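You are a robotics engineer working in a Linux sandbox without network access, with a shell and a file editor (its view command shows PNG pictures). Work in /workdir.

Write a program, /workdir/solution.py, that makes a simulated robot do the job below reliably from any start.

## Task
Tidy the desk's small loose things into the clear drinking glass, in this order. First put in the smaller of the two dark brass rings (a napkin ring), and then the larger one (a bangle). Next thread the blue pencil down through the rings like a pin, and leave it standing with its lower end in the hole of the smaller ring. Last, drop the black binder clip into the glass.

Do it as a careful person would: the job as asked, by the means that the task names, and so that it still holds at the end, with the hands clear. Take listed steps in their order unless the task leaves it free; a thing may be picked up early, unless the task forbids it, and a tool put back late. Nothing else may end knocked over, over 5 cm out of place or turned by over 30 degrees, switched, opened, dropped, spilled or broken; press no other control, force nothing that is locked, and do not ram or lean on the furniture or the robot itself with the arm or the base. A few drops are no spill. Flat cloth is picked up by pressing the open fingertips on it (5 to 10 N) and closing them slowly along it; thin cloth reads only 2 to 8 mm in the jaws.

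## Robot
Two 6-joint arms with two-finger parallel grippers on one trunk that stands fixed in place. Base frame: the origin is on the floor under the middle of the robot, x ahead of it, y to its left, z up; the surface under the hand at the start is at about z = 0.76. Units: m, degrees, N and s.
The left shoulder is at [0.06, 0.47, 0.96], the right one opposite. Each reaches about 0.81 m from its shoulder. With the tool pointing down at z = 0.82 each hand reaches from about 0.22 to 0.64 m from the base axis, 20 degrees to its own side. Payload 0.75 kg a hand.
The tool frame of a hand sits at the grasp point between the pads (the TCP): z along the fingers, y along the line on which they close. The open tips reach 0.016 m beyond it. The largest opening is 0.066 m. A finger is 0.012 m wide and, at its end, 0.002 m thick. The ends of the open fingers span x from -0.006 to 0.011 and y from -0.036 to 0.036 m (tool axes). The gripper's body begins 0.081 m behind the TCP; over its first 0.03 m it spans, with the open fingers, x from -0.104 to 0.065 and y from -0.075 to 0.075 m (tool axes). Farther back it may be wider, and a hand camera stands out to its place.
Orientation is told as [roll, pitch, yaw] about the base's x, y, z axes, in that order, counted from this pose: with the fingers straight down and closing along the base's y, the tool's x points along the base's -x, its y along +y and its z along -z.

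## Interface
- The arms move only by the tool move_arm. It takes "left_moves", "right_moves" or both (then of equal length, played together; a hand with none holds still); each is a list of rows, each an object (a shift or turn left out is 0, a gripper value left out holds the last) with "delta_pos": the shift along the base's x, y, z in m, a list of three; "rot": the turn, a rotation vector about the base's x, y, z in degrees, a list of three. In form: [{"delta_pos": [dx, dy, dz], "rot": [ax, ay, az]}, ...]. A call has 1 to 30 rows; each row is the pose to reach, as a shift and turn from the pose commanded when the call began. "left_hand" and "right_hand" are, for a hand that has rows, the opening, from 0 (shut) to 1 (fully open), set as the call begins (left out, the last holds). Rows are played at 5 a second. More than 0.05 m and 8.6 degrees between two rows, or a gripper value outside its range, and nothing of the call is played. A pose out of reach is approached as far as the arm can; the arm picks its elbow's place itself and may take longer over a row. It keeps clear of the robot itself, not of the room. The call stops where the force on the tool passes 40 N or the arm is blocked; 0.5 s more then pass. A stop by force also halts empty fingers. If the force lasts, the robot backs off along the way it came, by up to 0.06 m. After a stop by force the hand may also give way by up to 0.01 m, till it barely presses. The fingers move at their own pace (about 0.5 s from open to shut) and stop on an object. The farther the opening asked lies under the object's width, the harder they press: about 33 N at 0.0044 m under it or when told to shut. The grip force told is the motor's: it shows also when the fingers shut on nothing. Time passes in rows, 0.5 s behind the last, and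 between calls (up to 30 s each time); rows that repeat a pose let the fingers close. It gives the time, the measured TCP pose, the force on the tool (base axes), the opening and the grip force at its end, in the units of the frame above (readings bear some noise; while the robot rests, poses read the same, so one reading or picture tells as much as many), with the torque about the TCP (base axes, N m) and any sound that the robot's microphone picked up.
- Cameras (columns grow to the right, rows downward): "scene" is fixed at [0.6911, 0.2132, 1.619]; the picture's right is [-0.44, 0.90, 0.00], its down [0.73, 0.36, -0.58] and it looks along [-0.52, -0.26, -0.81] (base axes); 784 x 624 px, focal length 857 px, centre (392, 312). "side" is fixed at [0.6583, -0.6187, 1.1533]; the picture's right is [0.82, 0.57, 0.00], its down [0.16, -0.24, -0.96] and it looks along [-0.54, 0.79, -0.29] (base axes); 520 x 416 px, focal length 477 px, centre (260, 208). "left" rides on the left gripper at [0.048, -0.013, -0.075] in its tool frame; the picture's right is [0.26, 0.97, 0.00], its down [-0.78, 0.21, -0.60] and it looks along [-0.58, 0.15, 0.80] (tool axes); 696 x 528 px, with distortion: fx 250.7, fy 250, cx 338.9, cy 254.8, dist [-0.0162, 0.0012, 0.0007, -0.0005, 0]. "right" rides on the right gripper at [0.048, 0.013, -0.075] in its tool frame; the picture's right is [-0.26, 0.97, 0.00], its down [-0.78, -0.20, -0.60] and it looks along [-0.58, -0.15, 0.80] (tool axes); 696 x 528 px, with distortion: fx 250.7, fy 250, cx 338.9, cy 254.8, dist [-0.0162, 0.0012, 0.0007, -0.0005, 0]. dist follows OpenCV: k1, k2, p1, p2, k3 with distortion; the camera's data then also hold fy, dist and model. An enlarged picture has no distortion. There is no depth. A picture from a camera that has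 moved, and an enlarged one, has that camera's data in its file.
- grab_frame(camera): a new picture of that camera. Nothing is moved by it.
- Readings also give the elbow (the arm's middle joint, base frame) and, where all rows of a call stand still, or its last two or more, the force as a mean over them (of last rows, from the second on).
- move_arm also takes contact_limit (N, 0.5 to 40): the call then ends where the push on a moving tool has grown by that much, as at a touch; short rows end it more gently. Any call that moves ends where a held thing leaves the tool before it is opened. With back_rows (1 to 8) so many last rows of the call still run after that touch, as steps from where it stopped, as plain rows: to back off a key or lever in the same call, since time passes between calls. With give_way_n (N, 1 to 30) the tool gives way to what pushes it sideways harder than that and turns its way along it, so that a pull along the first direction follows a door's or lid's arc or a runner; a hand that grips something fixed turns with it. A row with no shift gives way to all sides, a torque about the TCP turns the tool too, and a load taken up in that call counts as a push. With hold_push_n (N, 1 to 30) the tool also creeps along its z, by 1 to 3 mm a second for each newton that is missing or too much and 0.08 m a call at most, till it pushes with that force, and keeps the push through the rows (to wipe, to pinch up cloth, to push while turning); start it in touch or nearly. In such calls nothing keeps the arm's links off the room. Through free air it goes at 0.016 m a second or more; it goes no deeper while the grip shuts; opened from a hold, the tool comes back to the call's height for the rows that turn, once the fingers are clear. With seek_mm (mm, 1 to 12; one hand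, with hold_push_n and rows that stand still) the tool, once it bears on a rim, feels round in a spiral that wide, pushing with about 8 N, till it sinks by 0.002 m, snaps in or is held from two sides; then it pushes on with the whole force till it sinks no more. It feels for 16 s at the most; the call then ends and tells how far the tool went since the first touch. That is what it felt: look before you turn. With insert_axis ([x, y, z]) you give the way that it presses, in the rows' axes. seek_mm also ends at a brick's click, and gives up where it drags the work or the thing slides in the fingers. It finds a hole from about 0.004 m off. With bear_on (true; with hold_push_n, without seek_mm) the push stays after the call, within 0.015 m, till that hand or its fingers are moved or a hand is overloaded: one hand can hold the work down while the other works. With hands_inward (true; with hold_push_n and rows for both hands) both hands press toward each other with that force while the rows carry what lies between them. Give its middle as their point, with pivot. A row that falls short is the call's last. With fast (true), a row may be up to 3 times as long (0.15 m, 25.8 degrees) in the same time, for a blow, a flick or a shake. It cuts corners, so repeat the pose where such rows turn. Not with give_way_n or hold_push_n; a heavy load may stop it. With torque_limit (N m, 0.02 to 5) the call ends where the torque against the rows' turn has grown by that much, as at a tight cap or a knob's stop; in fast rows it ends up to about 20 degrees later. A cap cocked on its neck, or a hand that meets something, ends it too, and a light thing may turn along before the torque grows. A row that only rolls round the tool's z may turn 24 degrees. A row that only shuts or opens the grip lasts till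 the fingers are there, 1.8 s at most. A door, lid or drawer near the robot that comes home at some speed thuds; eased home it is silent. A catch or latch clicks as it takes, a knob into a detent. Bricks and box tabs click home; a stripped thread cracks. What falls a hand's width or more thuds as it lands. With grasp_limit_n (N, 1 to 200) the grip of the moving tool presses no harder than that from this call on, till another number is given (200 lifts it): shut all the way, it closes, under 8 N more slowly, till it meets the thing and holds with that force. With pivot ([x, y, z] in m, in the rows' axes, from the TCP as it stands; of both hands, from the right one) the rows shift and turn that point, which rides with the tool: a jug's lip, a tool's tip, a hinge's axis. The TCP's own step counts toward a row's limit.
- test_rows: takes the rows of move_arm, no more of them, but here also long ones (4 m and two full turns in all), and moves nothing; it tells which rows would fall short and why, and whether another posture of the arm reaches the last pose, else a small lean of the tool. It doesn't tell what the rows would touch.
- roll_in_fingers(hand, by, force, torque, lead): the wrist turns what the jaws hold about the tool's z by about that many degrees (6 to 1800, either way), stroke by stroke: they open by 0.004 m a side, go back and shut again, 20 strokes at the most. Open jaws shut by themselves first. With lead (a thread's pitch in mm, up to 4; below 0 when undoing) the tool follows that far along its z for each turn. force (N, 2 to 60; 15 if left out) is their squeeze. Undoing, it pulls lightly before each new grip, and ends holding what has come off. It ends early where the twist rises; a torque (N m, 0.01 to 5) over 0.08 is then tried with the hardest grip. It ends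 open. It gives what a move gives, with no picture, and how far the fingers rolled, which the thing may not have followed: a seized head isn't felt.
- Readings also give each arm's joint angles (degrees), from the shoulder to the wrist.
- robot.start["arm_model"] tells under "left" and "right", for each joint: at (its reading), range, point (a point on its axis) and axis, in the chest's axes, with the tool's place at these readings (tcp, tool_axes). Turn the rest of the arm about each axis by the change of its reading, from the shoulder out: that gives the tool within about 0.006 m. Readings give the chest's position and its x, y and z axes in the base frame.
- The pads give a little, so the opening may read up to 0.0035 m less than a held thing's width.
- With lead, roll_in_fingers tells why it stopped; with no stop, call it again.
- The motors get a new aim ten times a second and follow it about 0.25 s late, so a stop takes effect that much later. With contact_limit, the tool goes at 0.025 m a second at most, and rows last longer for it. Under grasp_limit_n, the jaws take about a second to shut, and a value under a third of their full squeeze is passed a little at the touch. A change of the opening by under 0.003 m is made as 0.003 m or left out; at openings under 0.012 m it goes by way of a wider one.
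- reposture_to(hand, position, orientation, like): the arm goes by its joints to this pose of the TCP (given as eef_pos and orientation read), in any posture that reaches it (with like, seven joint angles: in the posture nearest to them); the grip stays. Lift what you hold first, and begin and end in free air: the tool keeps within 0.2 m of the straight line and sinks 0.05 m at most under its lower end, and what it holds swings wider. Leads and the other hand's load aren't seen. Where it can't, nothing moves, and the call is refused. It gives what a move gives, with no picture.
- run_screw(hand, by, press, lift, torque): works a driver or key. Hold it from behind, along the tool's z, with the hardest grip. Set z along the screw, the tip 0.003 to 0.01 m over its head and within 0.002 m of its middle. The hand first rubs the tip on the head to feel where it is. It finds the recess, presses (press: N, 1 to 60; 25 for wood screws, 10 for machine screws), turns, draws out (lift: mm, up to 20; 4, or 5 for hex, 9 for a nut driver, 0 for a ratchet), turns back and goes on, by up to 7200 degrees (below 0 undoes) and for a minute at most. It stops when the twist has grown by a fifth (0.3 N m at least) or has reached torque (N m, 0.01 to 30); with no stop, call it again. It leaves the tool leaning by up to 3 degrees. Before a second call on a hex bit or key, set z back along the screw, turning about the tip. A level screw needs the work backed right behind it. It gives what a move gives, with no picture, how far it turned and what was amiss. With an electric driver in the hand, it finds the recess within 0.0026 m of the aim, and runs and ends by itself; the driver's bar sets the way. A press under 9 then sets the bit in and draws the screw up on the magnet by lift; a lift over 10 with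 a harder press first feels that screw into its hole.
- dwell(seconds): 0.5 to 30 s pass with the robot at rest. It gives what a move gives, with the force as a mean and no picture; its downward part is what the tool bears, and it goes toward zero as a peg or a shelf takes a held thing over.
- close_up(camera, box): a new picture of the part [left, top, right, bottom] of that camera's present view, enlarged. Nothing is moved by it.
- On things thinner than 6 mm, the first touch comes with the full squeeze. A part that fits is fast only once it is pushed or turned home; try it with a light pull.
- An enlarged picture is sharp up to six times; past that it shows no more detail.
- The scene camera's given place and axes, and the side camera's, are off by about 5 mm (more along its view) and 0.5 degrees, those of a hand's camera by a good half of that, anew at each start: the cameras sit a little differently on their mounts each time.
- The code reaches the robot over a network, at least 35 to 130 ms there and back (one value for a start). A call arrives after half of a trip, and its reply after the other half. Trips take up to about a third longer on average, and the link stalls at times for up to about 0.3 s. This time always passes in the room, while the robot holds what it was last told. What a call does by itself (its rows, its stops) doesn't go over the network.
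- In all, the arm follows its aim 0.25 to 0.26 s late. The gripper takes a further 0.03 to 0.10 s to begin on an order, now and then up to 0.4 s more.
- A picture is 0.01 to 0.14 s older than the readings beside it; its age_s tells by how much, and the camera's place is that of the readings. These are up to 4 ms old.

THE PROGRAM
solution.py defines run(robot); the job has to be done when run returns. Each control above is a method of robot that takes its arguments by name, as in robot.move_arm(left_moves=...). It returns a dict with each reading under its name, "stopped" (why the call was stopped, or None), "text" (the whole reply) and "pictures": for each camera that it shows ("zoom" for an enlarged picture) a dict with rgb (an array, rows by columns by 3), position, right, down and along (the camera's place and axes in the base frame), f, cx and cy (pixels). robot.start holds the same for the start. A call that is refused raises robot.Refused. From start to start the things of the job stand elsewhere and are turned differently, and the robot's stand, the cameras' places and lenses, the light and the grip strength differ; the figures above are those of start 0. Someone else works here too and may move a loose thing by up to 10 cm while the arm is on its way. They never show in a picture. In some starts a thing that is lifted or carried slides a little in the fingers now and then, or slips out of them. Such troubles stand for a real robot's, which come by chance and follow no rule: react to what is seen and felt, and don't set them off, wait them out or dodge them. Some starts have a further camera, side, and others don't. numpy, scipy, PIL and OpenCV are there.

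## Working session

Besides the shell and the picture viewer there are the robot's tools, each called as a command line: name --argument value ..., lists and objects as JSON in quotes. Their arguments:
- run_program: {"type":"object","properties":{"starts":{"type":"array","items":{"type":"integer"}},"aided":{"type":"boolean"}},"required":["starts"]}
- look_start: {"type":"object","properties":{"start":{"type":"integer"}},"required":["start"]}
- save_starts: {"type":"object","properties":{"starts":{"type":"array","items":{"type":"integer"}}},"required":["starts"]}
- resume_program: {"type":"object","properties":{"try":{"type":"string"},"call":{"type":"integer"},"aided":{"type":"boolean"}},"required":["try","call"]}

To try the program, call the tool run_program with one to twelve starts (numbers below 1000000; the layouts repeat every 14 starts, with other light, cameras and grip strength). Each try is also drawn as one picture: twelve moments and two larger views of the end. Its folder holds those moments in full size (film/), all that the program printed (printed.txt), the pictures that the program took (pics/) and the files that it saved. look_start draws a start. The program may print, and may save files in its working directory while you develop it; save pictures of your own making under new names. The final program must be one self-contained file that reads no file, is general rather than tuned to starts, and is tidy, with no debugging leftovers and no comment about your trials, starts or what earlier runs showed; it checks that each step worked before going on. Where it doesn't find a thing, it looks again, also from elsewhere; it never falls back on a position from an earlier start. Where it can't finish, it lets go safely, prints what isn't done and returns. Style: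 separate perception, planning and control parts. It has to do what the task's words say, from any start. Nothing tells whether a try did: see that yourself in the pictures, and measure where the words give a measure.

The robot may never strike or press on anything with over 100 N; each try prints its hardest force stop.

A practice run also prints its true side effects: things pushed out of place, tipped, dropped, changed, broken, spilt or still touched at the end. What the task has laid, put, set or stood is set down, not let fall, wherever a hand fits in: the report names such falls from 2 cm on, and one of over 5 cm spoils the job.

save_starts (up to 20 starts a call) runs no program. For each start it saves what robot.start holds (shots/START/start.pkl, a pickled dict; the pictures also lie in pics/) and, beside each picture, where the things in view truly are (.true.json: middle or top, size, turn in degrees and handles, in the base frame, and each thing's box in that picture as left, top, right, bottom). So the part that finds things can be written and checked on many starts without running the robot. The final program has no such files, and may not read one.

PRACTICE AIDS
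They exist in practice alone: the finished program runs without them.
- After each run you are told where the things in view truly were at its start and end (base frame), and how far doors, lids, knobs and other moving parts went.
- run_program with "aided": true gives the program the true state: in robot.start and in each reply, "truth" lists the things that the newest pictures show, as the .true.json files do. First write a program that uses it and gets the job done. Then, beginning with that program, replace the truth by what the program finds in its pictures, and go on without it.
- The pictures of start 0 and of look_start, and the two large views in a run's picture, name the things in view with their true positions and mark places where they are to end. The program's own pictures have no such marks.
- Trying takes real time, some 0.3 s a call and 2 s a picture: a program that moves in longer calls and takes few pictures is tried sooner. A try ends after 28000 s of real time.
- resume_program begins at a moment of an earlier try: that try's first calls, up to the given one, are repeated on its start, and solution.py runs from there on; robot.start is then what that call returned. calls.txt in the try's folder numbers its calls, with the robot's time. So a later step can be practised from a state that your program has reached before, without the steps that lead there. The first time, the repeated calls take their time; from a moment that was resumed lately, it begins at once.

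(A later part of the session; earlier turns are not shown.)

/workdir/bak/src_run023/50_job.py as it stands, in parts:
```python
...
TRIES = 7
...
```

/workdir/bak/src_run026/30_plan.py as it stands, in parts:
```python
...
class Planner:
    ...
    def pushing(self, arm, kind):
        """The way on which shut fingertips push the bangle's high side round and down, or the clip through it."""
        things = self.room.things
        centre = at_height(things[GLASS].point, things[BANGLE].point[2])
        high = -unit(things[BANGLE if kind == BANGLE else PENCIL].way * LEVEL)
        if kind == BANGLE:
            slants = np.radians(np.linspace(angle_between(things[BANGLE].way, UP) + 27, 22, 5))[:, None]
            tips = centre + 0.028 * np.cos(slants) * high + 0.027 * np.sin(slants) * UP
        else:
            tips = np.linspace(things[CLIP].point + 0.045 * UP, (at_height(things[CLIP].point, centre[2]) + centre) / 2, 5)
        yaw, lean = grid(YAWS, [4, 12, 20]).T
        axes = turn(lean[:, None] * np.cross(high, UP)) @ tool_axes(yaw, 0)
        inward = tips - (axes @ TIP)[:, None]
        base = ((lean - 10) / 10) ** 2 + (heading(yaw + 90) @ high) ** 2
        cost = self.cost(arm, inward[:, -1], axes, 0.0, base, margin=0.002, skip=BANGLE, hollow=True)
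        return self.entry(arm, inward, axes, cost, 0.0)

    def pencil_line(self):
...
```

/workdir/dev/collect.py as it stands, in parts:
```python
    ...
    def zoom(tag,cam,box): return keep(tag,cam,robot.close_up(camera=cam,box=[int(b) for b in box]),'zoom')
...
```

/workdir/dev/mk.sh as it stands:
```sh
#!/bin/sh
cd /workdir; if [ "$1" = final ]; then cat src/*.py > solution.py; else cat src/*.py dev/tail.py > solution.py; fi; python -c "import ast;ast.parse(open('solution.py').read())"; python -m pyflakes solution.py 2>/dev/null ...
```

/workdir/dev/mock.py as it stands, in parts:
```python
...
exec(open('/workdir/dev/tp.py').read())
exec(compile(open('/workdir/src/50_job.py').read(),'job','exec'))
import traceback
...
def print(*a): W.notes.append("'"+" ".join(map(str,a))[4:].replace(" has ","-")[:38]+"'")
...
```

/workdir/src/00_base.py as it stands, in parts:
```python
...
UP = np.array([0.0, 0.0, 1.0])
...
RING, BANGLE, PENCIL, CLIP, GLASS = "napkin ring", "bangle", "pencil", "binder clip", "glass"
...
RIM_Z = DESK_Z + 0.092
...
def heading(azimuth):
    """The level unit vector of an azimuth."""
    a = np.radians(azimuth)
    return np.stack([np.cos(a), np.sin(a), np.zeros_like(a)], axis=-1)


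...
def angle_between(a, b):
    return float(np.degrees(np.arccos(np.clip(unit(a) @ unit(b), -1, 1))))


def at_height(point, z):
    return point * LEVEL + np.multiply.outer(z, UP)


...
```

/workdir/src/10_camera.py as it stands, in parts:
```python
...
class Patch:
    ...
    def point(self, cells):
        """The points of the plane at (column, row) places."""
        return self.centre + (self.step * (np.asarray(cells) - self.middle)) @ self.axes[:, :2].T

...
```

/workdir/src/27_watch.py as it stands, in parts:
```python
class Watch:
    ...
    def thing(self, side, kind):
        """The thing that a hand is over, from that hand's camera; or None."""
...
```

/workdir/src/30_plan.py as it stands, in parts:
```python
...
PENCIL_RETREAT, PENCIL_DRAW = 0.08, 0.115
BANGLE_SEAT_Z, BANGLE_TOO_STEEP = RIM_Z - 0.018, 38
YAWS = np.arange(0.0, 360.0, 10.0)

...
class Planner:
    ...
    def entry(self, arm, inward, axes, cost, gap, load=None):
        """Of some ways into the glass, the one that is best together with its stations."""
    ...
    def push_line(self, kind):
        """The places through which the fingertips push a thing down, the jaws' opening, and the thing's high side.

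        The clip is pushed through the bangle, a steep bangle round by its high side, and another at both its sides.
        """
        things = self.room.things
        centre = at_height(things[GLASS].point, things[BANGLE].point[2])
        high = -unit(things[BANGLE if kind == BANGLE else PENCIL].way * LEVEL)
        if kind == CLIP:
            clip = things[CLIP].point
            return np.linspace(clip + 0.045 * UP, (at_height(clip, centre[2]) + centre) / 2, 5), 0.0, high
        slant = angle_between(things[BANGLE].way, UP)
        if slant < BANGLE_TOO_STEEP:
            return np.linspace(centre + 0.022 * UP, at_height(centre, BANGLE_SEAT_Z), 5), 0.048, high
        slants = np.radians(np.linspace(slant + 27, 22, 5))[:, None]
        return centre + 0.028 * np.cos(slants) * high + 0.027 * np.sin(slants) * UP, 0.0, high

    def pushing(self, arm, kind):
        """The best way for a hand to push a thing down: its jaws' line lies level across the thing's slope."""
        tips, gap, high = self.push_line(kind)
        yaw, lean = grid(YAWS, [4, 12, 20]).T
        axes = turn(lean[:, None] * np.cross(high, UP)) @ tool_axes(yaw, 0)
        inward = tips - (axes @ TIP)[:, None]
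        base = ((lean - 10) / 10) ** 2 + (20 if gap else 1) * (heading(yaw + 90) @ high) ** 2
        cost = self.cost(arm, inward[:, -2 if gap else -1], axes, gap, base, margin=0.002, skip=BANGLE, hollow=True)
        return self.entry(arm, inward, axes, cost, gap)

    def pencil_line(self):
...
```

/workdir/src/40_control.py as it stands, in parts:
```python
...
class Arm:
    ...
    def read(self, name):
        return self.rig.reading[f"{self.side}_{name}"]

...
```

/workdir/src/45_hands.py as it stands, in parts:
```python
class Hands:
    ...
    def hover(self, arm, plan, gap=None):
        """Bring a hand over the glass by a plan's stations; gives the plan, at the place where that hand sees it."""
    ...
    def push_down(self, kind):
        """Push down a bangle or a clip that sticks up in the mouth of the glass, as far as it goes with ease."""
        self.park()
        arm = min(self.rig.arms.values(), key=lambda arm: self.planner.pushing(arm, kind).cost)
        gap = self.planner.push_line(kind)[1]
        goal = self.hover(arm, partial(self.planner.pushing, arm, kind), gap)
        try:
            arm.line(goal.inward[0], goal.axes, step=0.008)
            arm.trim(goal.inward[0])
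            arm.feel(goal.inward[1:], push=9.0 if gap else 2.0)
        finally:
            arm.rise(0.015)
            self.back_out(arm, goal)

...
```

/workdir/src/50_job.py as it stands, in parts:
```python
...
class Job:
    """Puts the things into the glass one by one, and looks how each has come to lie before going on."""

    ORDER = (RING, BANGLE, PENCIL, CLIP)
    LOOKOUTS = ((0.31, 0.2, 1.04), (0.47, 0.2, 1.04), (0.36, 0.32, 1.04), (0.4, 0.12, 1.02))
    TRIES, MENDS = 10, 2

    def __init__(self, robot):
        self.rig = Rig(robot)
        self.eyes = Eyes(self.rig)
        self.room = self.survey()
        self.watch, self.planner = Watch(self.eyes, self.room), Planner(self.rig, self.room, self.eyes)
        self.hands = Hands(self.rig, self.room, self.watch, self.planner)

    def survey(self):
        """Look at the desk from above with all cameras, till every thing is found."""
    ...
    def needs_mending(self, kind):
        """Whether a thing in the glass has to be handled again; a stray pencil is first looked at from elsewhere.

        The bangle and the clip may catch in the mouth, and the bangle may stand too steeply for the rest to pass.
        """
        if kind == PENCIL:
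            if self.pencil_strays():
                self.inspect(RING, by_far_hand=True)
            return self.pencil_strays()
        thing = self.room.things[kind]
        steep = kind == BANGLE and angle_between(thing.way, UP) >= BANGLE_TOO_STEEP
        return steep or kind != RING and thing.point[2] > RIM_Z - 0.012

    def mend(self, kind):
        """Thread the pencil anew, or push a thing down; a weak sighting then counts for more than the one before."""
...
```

```bash
cd /workdir; python - <<'E'
import re
def sub(f, a, b):
    s = open(f).read(); assert s.count(a) == 1, (f, a, s.count(a)); open(f, 'w').write(s.replace(a, b))
sub('src/30_plan.py', 'BANGLE_SEAT_Z, BANGLE_TOO_STEEP = RIM_Z - 0.018, 38\n', '')
sub('src/30_plan.py', '''        """The places through which the fingertips push a thing down, the jaws' opening, and the thing's high side.

        The clip is pushed through the bangle, a steep bangle round by its high side, and another at both its sides.
        """''', '''        """The places through which the shut fingertips push a thing down, and the way to the thing's high side.

        The clip is pushed through the bangle, and the bangle is pushed round by its high side.
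        """''')
sub('src/30_plan.py', '''/ 2, 5), 0.0, high
        slant = angle_between(things[BANGLE].way, UP)
        if slant < BANGLE_TOO_STEEP:
            return np.linspace(centre + 0.022 * UP, at_height(centre, BANGLE_SEAT_Z), 5), 0.048, high
        slants = np.radians(np.linspace(slant + 27, 22, 5))[:, None]
        return centre + 0.028 * np.cos(slants) * high + 0.027 * np.sin(slants) * UP, 0.0, high
''', '''/ 2, 5), high
        slant = angle_between(things[BANGLE].way, UP)
        slants = np.radians(np.linspace(slant + 27, min(slant - 15, 22), 5))[:, None]
        return centre + 0.028 * np.cos(slants) * high + 0.027 * np.sin(slants) * UP, high
''')
sub('src/30_plan.py', 'tips, gap, high = self.push_line(kind)', 'tips, high = self.push_line(kind)')
sub('src/30_plan.py', '''        base = ((lean - 10) / 10) ** 2 + (20 if gap else 1) * (heading(yaw + 90) @ high) ** 2
        cost = self.cost(arm, inward[:, -2 if gap else -1], axes, gap, base, margin=0.002, skip=BANGLE, hollow=True)
        return self.entry(arm, inward, axes, cost, gap)
''', '''        base = ((lean - 10) / 10) ** 2 + (heading(yaw + 90) @ high) ** 2
        cost = self.cost(arm, inward[:, -1], axes, 0.0, base, margin=0.002, skip=BANGLE, hollow=True)
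        return self.entry(arm, inward, axes, cost, 0.0)
''')
sub('src/45_hands.py', '''        gap = self.planner.push_line(kind)[1]
        goal = self.hover(arm, partial(self.planner.pushing, arm, kind), gap)
''', '''        goal = self.hover(arm, partial(self.planner.pushing, arm, kind), gap=0.0)
''')
sub('src/45_hands.py', 'push=9.0 if gap else 2.0', 'push=2.0')
sub('src/50_job.py', '''        thing = self.room.things[kind]
        steep = kind == BANGLE and angle_between(thing.way, UP) >= BANGLE_TOO_STEEP
        return steep or kind != RING and thing.point[2] > RIM_Z - 0.012
''', '''        thing = self.room.things[kind]
        if kind == BANGLE:
            return angle_between(thing.way, UP) > self.TOO_STEEP or thing.point[2] > RIM_Z + 0.003
        return kind == CLIP and thing.point[2] > RIM_Z - 0.012
''')
sub('src/50_job.py', '    TRIES, MENDS = 10, 2\n', '    TRIES, MENDS = 10, 2\n    TOO_STEEP = 40\n')
E
grep -n "BANGLE_TOO\|BANGLE_SEAT" src/*.py dev/*.py | head; sh dev/mk.sh; cat dev/mocks.sh; time sh dev/mocks.sh 0 3 2>&1 | tail -20
```

```text
#!/bin/sh
cd /workdir
(timeout 560 python dev/mock.py $(seq $1 2 $2) > /tmp/m0.txt 2>&1 & timeout 560 python dev/mock.py $(seq $(($1+1)) 2 $2) > /tmp/m1.txt 2>&1; wait)
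cat /tmp/m0.txt /tmp/m1.txt | sort -n > /tmp/m.txt
echo ok $(grep -c ' OK ' /tmp/m.txt) relays $(grep -o '[0-9]R' /tmp/m.txt | wc -l); grep -v ' OK ' /tmp/m.txt | cut -c1-300
ok 4 relays 2
real	0m56.081s
user	1m44.231s
sys	0m2.611s
```

```bash
cd /workdir; sh dev/mk.sh final; md5sum solution.py; rm -rf bak/src_run034; cp -r src bak/src_run034
```

```text
c0e0d72ba65f7ddf0c7cae3521e6f2bc  solution.py
```

run_program --starts '[63,64,65,66,67,68]'

```text
start 63: the program ran to its end; ended at 453 s after 267 calls; force stops 0; side effects: none; picture: runs/034_start63/film.png
truly, at the start (base frame, m): napkin ring middle [0.383, -0.157, 0.766], turned -100.0 degrees; tumbler middle [0.368, -0.033, 0.806], turned 45.0 degrees; brass bangle middle [0.516, -0.162, 0.766], turned 43.0 degrees; pencil middle [0.536, 0.057, 0.764], turned 154.0 degrees; binder clip middle [0.617, -0.15, 0.768], turned -51.0 degrees; letter middle [0.51, -0.495, 0.787], its own corners [[0.373, -0.418, 0.79], [0.401, -0.605, 0.77], [0.647, -0.572, 0.789], [0.618, -0.385, 0.766]], 100% lying open; stapled manual middle [0.525, -0.46, 0.763], turned -82.0 degrees; usb stick middle [0.64, -0.25, 0.764], turned -20.0 degrees; lid middle [0.675, -0.02, 0.844], turned -90.0 degrees; lid middle [0.64, -0.08, 0.799], turned -90.0 degrees; monitor middle [0.8, -0.265, 0.975], turned -88.0 degrees; vitamin bottle middle [0.675, -0.02, 0.804], turned -90.0 degrees; balm jar middle [0.64, -0.08, 0.781], turned -90.0 degrees; keyboard tray middle [0.512, -0.143, 0.663], slid to 0.0 (shut 0.0, open 0.28); stapled report middle [0.6, 0.27, 0.773], turned -70.0 degrees; file folder middle [0.61, 0.276, 0.781], turned 14.0 degrees
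truly, at the end (base frame, m): napkin ring middle [0.367, -0.034, 0.778], turned 73.0 degrees; tumbler middle [0.368, -0.033, 0.806], turned 45.0 degrees; brass bangle middle [0.369, -0.033, 0.833], turned 156.0 degrees; pencil middle [0.353, -0.008, 0.847], turned -57.0 degrees; binder clip middle [0.378, -0.041, 0.798], turned -154.0 degrees; letter middle [0.51, -0.495, 0.787], its own corners [[0.373, -0.418, 0.79], [0.401, -0.605, 0.77], [0.647, -0.572, 0.789], [0.618, -0.385, 0.766]], 100% lying open; stapled manual middle [0.525, -0.46, 0.763], turned -82.0 degrees; keyboard middle [0.545, -0.575, 0.778], turned -52.0 degrees; computer backup key middle [0.637, 0.645, 0.95], slid to -0.0 (shut 0.0, open 0.003); file folder middle [0.57, 0.3, 0.764], turned -30.0 degrees; keyboard enter key middle [0.585, -0.622, 0.786], slid to -0.0 (shut 0.0, open 0.003); file folder middle [0.61, 0.276, 0.781], turned 14.0 degrees; stapled report middle [0.6, 0.27, 0.773], turned -70.0 degrees
truly, parts that move: keyboard tray slides from 0 (shut) to 280 (open) mm: 0 at the start, 0 to 0 on the way, 0 at the end; computer backup key slides from 0 (shut) to 3 (open) mm: -0 at the start, -0 to -0 on the way, -0 at the end; keyboard enter key slides from 0 (shut) to 3 (open) mm: -0 at the start, -0 to -0 on the way, -0 at the end; computer eject key slides from 0 (shut) to 3 (open) mm: -0 at the start, -0 to -0 on the way, -0 at the end; monitor power key slides from 0 (shut) to 3 (open) mm: -0 at the start, -0 to -0 on the way, -0 at the end

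start 64: the program ran to its end; ended at 414 s after 242 calls; force stops 0; side effects: none; picture: runs/034_start64/film.png
truly, at the start (base frame, m): napkin ring middle [0.24, -0.051, 0.766], turned 170.0 degrees; tumbler middle [0.453, 0.099, 0.806], turned 178.0 degrees; brass bangle middle [0.372, -0.116, 0.766], turned -123.0 degrees; pencil middle [0.249, 0.13, 0.764], turned 95.0 degrees; binder clip middle [0.442, 0.0, 0.768], turned 26.0 degrees; lid middle [0.575, 0.13, 0.844], turned -90.0 degrees; lid middle [0.54, 0.07, 0.799], turned -90.0 degrees; balm jar middle [0.54, 0.07, 0.781], turned -90.0 degrees; vitamin bottle middle [0.575, 0.13, 0.804], turned -90.0 degrees; lid middle [0.67, 0.19, 0.879], turned -90.0 degrees; letter middle [0.41, -0.345, 0.787], its own corners [[0.273, -0.268, 0.79], [0.301, -0.455, 0.77], [0.547, -0.422, 0.789], [0.518, -0.235, 0.766]], 100% lying open; stapled manual middle [0.425, -0.31, 0.763], turned -82.0 degrees; usb stick middle [0.54, -0.1, 0.764], turned -20.0 degrees; monitor middle [0.7, -0.115, 0.975], turned -88.0 degrees; ink bottle middle [0.67, 0.19, 0.821], turned -90.0 degrees; glasses case middle [0.65, 0.07, 0.78], turned -80.0 degrees
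truly, at the end (base frame, m): napkin ring middle [0.456, 0.098, 0.778], turned 52.0 degrees; tumbler middle [0.452, 0.1, 0.806], turned 175.0 degrees; brass bangle middle [0.452, 0.099, 0.832], turned 46.0 degrees; pencil middle [0.425, 0.089, 0.846], turned 9.0 degrees; binder clip middle [0.456, 0.099, 0.806], turned 159.0 degrees; letter middle [0.41, -0.345, 0.787], its own corners [[0.273, -0.268, 0.79], [0.301, -0.455, 0.77], [0.547, -0.422, 0.789], [0.518, -0.235, 0.766]], 100% lying open; keyboard middle [0.445, -0.425, 0.778], turned -52.0 degrees; keyboard enter key middle [0.485, -0.472, 0.786], slid to -0.0 (shut 0.0, open 0.003); file folder middle [0.47, 0.45, 0.764], turned -30.0 degrees; legal pad middle [0.37, -0.58, 0.763], turned 10.0 degrees; stapled manual middle [0.425, -0.31, 0.763], turned -82.0 degrees; file folder middle [0.51, 0.426, 0.781], turned 14.0 degrees; stapled report middle [0.5, 0.42, 0.773], turned -70.0 degrees; letter middle [0.55, 0.42, 0.803], its own corners [[0.374, 0.413, 0.803], [0.513, 0.248, 0.803], [0.726, 0.427, 0.803], [0.588, 0.592, 0.803]], 100% lying open; stapled report middle [0.54, 0.42, 0.79], turned -30.0 degrees; file folder middle [0.55, 0.402, 0.798], turned 58.0 degrees
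truly, parts that move: monitor power key slides from 0 (shut) to 3 (open) mm: -0 at the start, -0 to -0 on the way, -0 at the end; keyboard enter key slides from 0 (shut) to 3 (open) mm: -0 at the start, -0 to -0 on the way, -0 at the end; keyboard print key slides from 0 (shut) to 3 (open) mm: -0 at the start, -0 to -0 on the way, -0 at the end
the binder clip is not where it was

start 65: the program ran to its end; ended at 423 s after 264 calls; force stops 0; side effects: none; picture: runs/034_start65/film.png
truly, at the start (base frame, m): napkin ring middle [0.384, -0.01, 0.766], turned 152.0 degrees; tumbler middle [0.268, 0.086, 0.806], turned 3.0 degrees; brass bangle middle [0.329, -0.12, 0.766], turned -69.0 degrees; pencil middle [0.393, 0.192, 0.764], turned 176.0 degrees; binder clip middle [0.465, -0.085, 0.768], turned -78.0 degrees; lid middle [0.575, 0.13, 0.844], turned -90.0 degrees; lid middle [0.54, 0.07, 0.799], turned -90.0 degrees; balm jar middle [0.54, 0.07, 0.781], turned -90.0 degrees; vitamin bottle middle [0.575, 0.13, 0.804], turned -90.0 degrees; letter middle [0.41, -0.345, 0.787], its own corners [[0.273, -0.268, 0.79], [0.301, -0.455, 0.77], [0.547, -0.422, 0.789], [0.518, -0.235, 0.766]], 100% lying open; stapled manual middle [0.425, -0.31, 0.763], turned -82.0 degrees; monitor middle [0.7, -0.115, 0.975], turned -88.0 degrees; usb stick middle [0.54, -0.1, 0.764], turned -20.0 degrees; lid middle [0.67, 0.19, 0.879], turned -90.0 degrees
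truly, at the end (base frame, m): napkin ring middle [0.273, 0.092, 0.778], turned -33.0 degrees; tumbler middle [0.269, 0.089, 0.806], turned 5.0 degrees; brass bangle middle [0.27, 0.09, 0.834], turned 154.0 degrees; pencil middle [0.24, 0.088, 0.846], turned 14.0 degrees; binder clip middle [0.275, 0.09, 0.805], turned -145.0 degrees; letter middle [0.41, -0.345, 0.787], its own corners [[0.273, -0.268, 0.79], [0.301, -0.455, 0.77], [0.547, -0.422, 0.789], [0.518, -0.235, 0.766]], 100% lying open; keyboard middle [0.445, -0.425, 0.778], turned -52.0 degrees; file folder middle [0.47, 0.45, 0.764], turned -30.0 degrees; keyboard enter key middle [0.486, -0.472, 0.786], slid to -0.0 (shut 0.0, open 0.003); stapled manual middle [0.425, -0.31, 0.763], turned -82.0 degrees; file folder middle [0.51, 0.426, 0.781], turned 14.0 degrees; stapled report middle [0.5, 0.42, 0.773], turned -70.0 degrees; legal pad middle [0.37, -0.58, 0.763], turned 10.0 degrees; letter middle [0.55, 0.42, 0.803], its own corners [[0.374, 0.413, 0.803], [0.512, 0.248, 0.803], [0.726, 0.427, 0.803], [0.587, 0.592, 0.803]], 100% lying open; stapled report middle [0.54, 0.42, 0.79], turned -30.0 degrees; file folder middle [0.55, 0.402, 0.798], turned 58.0 degrees
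truly, parts that move: monitor power key slides from 0 (shut) to 3 (open) mm: -0 at the start, -0 to -0 on the way, -0 at the end; keyboard enter key slides from 0 (shut) to 3 (open) mm: -0 at the start, -0 to -0 on the way, -0 at the end; keyboard print key slides from 0 (shut) to 3 (open) mm: -0 at the start, -0 to -0 on the way, -0 at the end; keyboard sleep key slides from 0 (shut) to 3 (open) mm: -0 at the start, -0 to -0 on the way, -0 at the end
the hand can't get into the glass
the hand can't get into the glass
Not done: the binder clip lies on the mouth of the glass

start 66: the program ran to its end; ended at 509 s after 285 calls; force stops 0; side effects: none; picture: runs/034_start66/film.png
truly, at the start (base frame, m): napkin ring middle [0.27, 0.041, 0.766], turned 87.0 degrees; tumbler middle [0.428, 0.074, 0.806], turned -12.0 degrees; brass bangle middle [0.378, -0.142, 0.766], turned -175.0 degrees; pencil middle [0.352, 0.185, 0.764], turned -12.0 degrees; binder clip middle [0.454, -0.025, 0.768], turned -23.0 degrees; usb stick middle [0.54, -0.1, 0.764], turned -20.0 degrees; monitor middle [0.7, -0.115, 0.975], turned -88.0 degrees; stapled manual middle [0.425, -0.31, 0.763], turned -82.0 degrees; letter middle [0.41, -0.345, 0.787], its own corners [[0.273, -0.268, 0.79], [0.301, -0.455, 0.77], [0.547, -0.422, 0.789], [0.518, -0.235, 0.766]], 100% lying open; lid middle [0.54, 0.07, 0.799], turned -90.0 degrees; lid middle [0.575, 0.13, 0.844], turned -90.0 degrees; balm jar middle [0.54, 0.07, 0.781], turned -90.0 degrees; vitamin bottle middle [0.575, 0.13, 0.804], turned -90.0 degrees; keyboard middle [0.445, -0.425, 0.778], turned -52.0 degrees; lid middle [0.67, 0.19, 0.879], turned -90.0 degrees; monitor power key middle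 [0.661, -0.342, 0.863], slid to -0.0 (shut 0.0, open 0.003)
truly, at the end (base frame, m): napkin ring middle [0.435, 0.073, 0.778], turned 118.0 degrees; tumbler middle [0.429, 0.073, 0.806], turned -15.0 degrees; brass bangle middle [0.429, 0.073, 0.836], turned -141.0 degrees; pencil middle [0.405, 0.065, 0.847], turned 11.0 degrees; binder clip middle [0.438, 0.079, 0.806], turned -2.0 degrees; letter middle [0.41, -0.345, 0.787], its own corners [[0.273, -0.268, 0.79], [0.301, -0.455, 0.77], [0.547, -0.422, 0.789], [0.518, -0.235, 0.766]], 100% lying open; keyboard middle [0.445, -0.425, 0.778], turned -52.0 degrees; keyboard enter key middle [0.486, -0.472, 0.786], slid to -0.0 (shut 0.0, open 0.003); file folder middle [0.47, 0.45, 0.764], turned -30.0 degrees; stapled manual middle [0.425, -0.31, 0.763], turned -82.0 degrees; legal pad middle [0.37, -0.58, 0.763], turned 10.0 degrees; file folder middle [0.51, 0.426, 0.781], turned 14.0 degrees; keyboard print key middle [0.551, -0.463, 0.786], slid to -0.0 (shut 0.0, open 0.003); monitor power key middle [0.661, -0.342, 0.863], slid to -0.0 (shut 0.0, open 0.003); keyboard sleep key middle [0.6, -0.52, 0.786], slid to -0.0 (shut 0.0, open 0.003); stapled newsletter middle [0.585, -0.53, 0.763], turned 2.0 degrees
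truly, parts that move: monitor power key slides from 0 (shut) to 3 (open) mm: -0 at the start, -0 to -0 on the way, -0 at the end; keyboard enter key slides from 0 (shut) to 3 (open) mm: -0 at the start, -0 to -0 on the way, -0 at the end; keyboard print key slides from 0 (shut) to 3 (open) mm: -0 at the start, -0 to -0 on the way, -0 at the end; keyboard sleep key slides from 0 (shut) to 3 (open) mm: -0 at the start, -0 to -0 on the way, -0 at the end

start 67: the program ran to its end; ended at 544 s after 327 calls; force stops 0; side effects: none; picture: runs/034_start67/film.png
truly, at the start (base frame, m): napkin ring middle [0.244, -0.046, 0.766], turned 95.0 degrees; tumbler middle [0.311, 0.097, 0.806], turned 107.0 degrees; brass bangle middle [0.439, -0.131, 0.766], turned 87.0 degrees; pencil middle [0.326, 0.197, 0.764], turned 21.0 degrees; binder clip middle [0.469, -0.027, 0.768], turned -43.0 degrees; lid middle [0.575, 0.13, 0.844], turned -90.0 degrees; lid middle [0.54, 0.07, 0.799], turned -90.0 degrees; vitamin bottle middle [0.575, 0.13, 0.804], turned -90.0 degrees; balm jar middle [0.54, 0.07, 0.781], turned -90.0 degrees; lid middle [0.67, 0.19, 0.879], turned -90.0 degrees; monitor middle [0.7, -0.115, 0.975], turned -88.0 degrees; letter middle [0.41, -0.345, 0.787], its own corners [[0.273, -0.268, 0.79], [0.301, -0.455, 0.77], [0.547, -0.422, 0.789], [0.518, -0.235, 0.766]], 100% lying open; stapled manual middle [0.425, -0.31, 0.763], turned -82.0 degrees; usb stick middle [0.54, -0.1, 0.764], turned -20.0 degrees; file folder middle [0.55, 0.402, 0.798], turned 58.0 degrees
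truly, at the end (base frame, m): napkin ring middle [0.315, 0.091, 0.778], turned -145.0 degrees; tumbler middle [0.311, 0.096, 0.806], turned 108.0 degrees; brass bangle middle [0.311, 0.096, 0.834], turned 133.0 degrees; pencil middle [0.282, 0.097, 0.847], turned 1.0 degrees; binder clip middle [0.321, 0.095, 0.8], turned -144.0 degrees; letter middle [0.41, -0.345, 0.787], its own corners [[0.273, -0.268, 0.79], [0.301, -0.455, 0.77], [0.547, -0.422, 0.789], [0.518, -0.235, 0.766]], 100% lying open; keyboard middle [0.445, -0.425, 0.778], turned -52.0 degrees; keyboard enter key middle [0.485, -0.472, 0.786], slid to -0.0 (shut 0.0, open 0.003); stapled manual middle [0.425, -0.31, 0.763], turned -82.0 degrees; file folder middle [0.47, 0.45, 0.764], turned -30.0 degrees; legal pad middle [0.37, -0.58, 0.763], turned 10.0 degrees; file folder middle [0.51, 0.426, 0.781], turned 14.0 degrees; stapled report middle [0.5, 0.42, 0.773], turned -70.0 degrees; letter middle [0.55, 0.42, 0.803], its own corners [[0.374, 0.413, 0.803], [0.513, 0.248, 0.803], [0.726, 0.427, 0.803], [0.588, 0.592, 0.803]], 100% lying open; stapled report middle [0.54, 0.42, 0.79], turned -30.0 degrees; file folder middle [0.55, 0.402, 0.798], turned 58.0 degrees
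truly, parts that move: monitor power key slides from 0 (shut) to 3 (open) mm: -0 at the start, -0 to -0 on the way, -0 at the end; keyboard enter key slides from 0 (shut) to 3 (open) mm: -0 at the start, -0 to -0 on the way, -0 at the end; keyboard print key slides from 0 (shut) to 3 (open) mm: -0 at the start, -0 to -0 on the way, -0 at the end
the fingers missed the pencil
Given up: the binder clip could not be found
Not done: the binder clip is not in the glass

start 68: the program ran to its end; ended at 484 s after 285 calls; force stops 0; side effects: none; picture: runs/034_start68/film.png
truly, at the start (base frame, m): napkin ring middle [0.303, -0.093, 0.766], turned 61.0 degrees; tumbler middle [0.33, 0.1, 0.806], turned -90.0 degrees; brass bangle middle [0.435, -0.122, 0.766], turned -7.0 degrees; pencil middle [0.25, 0.35, 0.764], turned 85.0 degrees; binder clip middle [0.438, 0.054, 0.768], turned -98.0 degrees; lid middle [0.575, 0.13, 0.844], turned -90.0 degrees; lid middle [0.54, 0.07, 0.799], turned -90.0 degrees; vitamin bottle middle [0.575, 0.13, 0.804], turned -90.0 degrees; balm jar middle [0.54, 0.07, 0.781], turned -90.0 degrees; lid middle [0.67, 0.19, 0.879], turned -90.0 degrees; file folder middle [0.55, 0.402, 0.798], turned 58.0 degrees; stapled report middle [0.5, 0.42, 0.773], turned -70.0 degrees; file folder middle [0.51, 0.426, 0.781], turned 14.0 degrees; letter middle [0.55, 0.42, 0.803], its own corners [[0.374, 0.413, 0.803], [0.513, 0.248, 0.803], [0.726, 0.427, 0.803], [0.588, 0.592, 0.803]], 100% lying open; stapled report middle [0.54, 0.42, 0.79], turned -30.0 degrees; ink bottle middle [0.67, 0.19, 0.821], turned -90.0 degrees
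truly, at the end (base frame, m): napkin ring middle [0.332, 0.099, 0.778], turned -155.0 degrees; tumbler middle [0.331, 0.1, 0.806], turned -91.0 degrees; brass bangle middle [0.331, 0.101, 0.834], turned -17.0 degrees; pencil middle [0.312, 0.116, 0.851], turned -55.0 degrees; binder clip middle [0.337, 0.09, 0.796], turned -155.0 degrees; letter middle [0.41, -0.345, 0.787], its own corners [[0.273, -0.268, 0.79], [0.301, -0.455, 0.77], [0.547, -0.422, 0.789], [0.518, -0.235, 0.766]], 100% lying open; keyboard middle [0.445, -0.425, 0.778], turned -52.0 degrees; keyboard enter key middle [0.485, -0.472, 0.786], slid to -0.0 (shut 0.0, open 0.003); stapled manual middle [0.425, -0.31, 0.763], turned -82.0 degrees; file folder middle [0.47, 0.45, 0.764], turned -30.0 degrees; legal pad middle [0.37, -0.58, 0.763], turned 10.0 degrees; file folder middle [0.51, 0.426, 0.781], turned 14.0 degrees; stapled report middle [0.5, 0.42, 0.773], turned -70.0 degrees; letter middle [0.55, 0.42, 0.803], its own corners [[0.374, 0.413, 0.803], [0.513, 0.248, 0.803], [0.726, 0.427, 0.803], [0.588, 0.592, 0.803]], 100% lying open; stapled report middle [0.54, 0.42, 0.79], turned -30.0 degrees; file folder middle [0.55, 0.402, 0.798], turned 58.0 degrees
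truly, parts that move: monitor power key slides from 0 (shut) to 3 (open) mm: -0 at the start, -0 to -0 on the way, -0 at the end; keyboard enter key slides from 0 (shut) to 3 (open) mm: -0 at the start, -0 to -0 on the way, -0 at the end; keyboard print key slides from 0 (shut) to 3 (open) mm: -0 at the start, -0 to -0 on the way, -0 at the end; computer eject key slides from 0 (shut) to 3 (open) mm: -0 at the start, -0 to -0 on the way, -0 at the end
the binder clip has moved
```

```bash
cd /workdir; for s in 63 64 65 66 67 68; do echo "== $s: $(cat runs/034_start$s/printed.txt | tr '\n' ';')"; done; python - <<'E'
from PIL import Image
import glob
W,H=300,340
im=Image.new('RGB',(W*4,H*3))
k=0
for s in range(63,69):
    fs=sorted(glob.glob(f'/workdir/runs/034_start{s}/pics/*zoom.png'))[-2:]
    print(s,[f[-12:] for f in fs])
    for f in fs:
        i=Image.open(f); i.thumbnail((W,H)); im.paste(i,((k%4)*W,(k//4)*H)); k+=1
im.save('/workdir/v/a.png')
E
```

```text
== 63: 
== 64: the binder clip is not where it was;
== 65: the hand can't get into the glass;the hand can't get into the glass;Not done: the binder clip lies on the mouth of the glass;
== 66: 
== 67: the fingers missed the pencil;Given up: the binder clip could not be found;Not done: the binder clip is not in the glass;
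== 68: the binder clip has moved;
63 ['295_zoom.png', '296_zoom.png']
64 ['269_zoom.png', '270_zoom.png']
65 ['291_zoom.png', '292_zoom.png']
66 ['312_zoom.png', '315_zoom.png']
67 ['318_zoom.png', '319_zoom.png']
68 ['315_zoom.png', '316_zoom.png']
```

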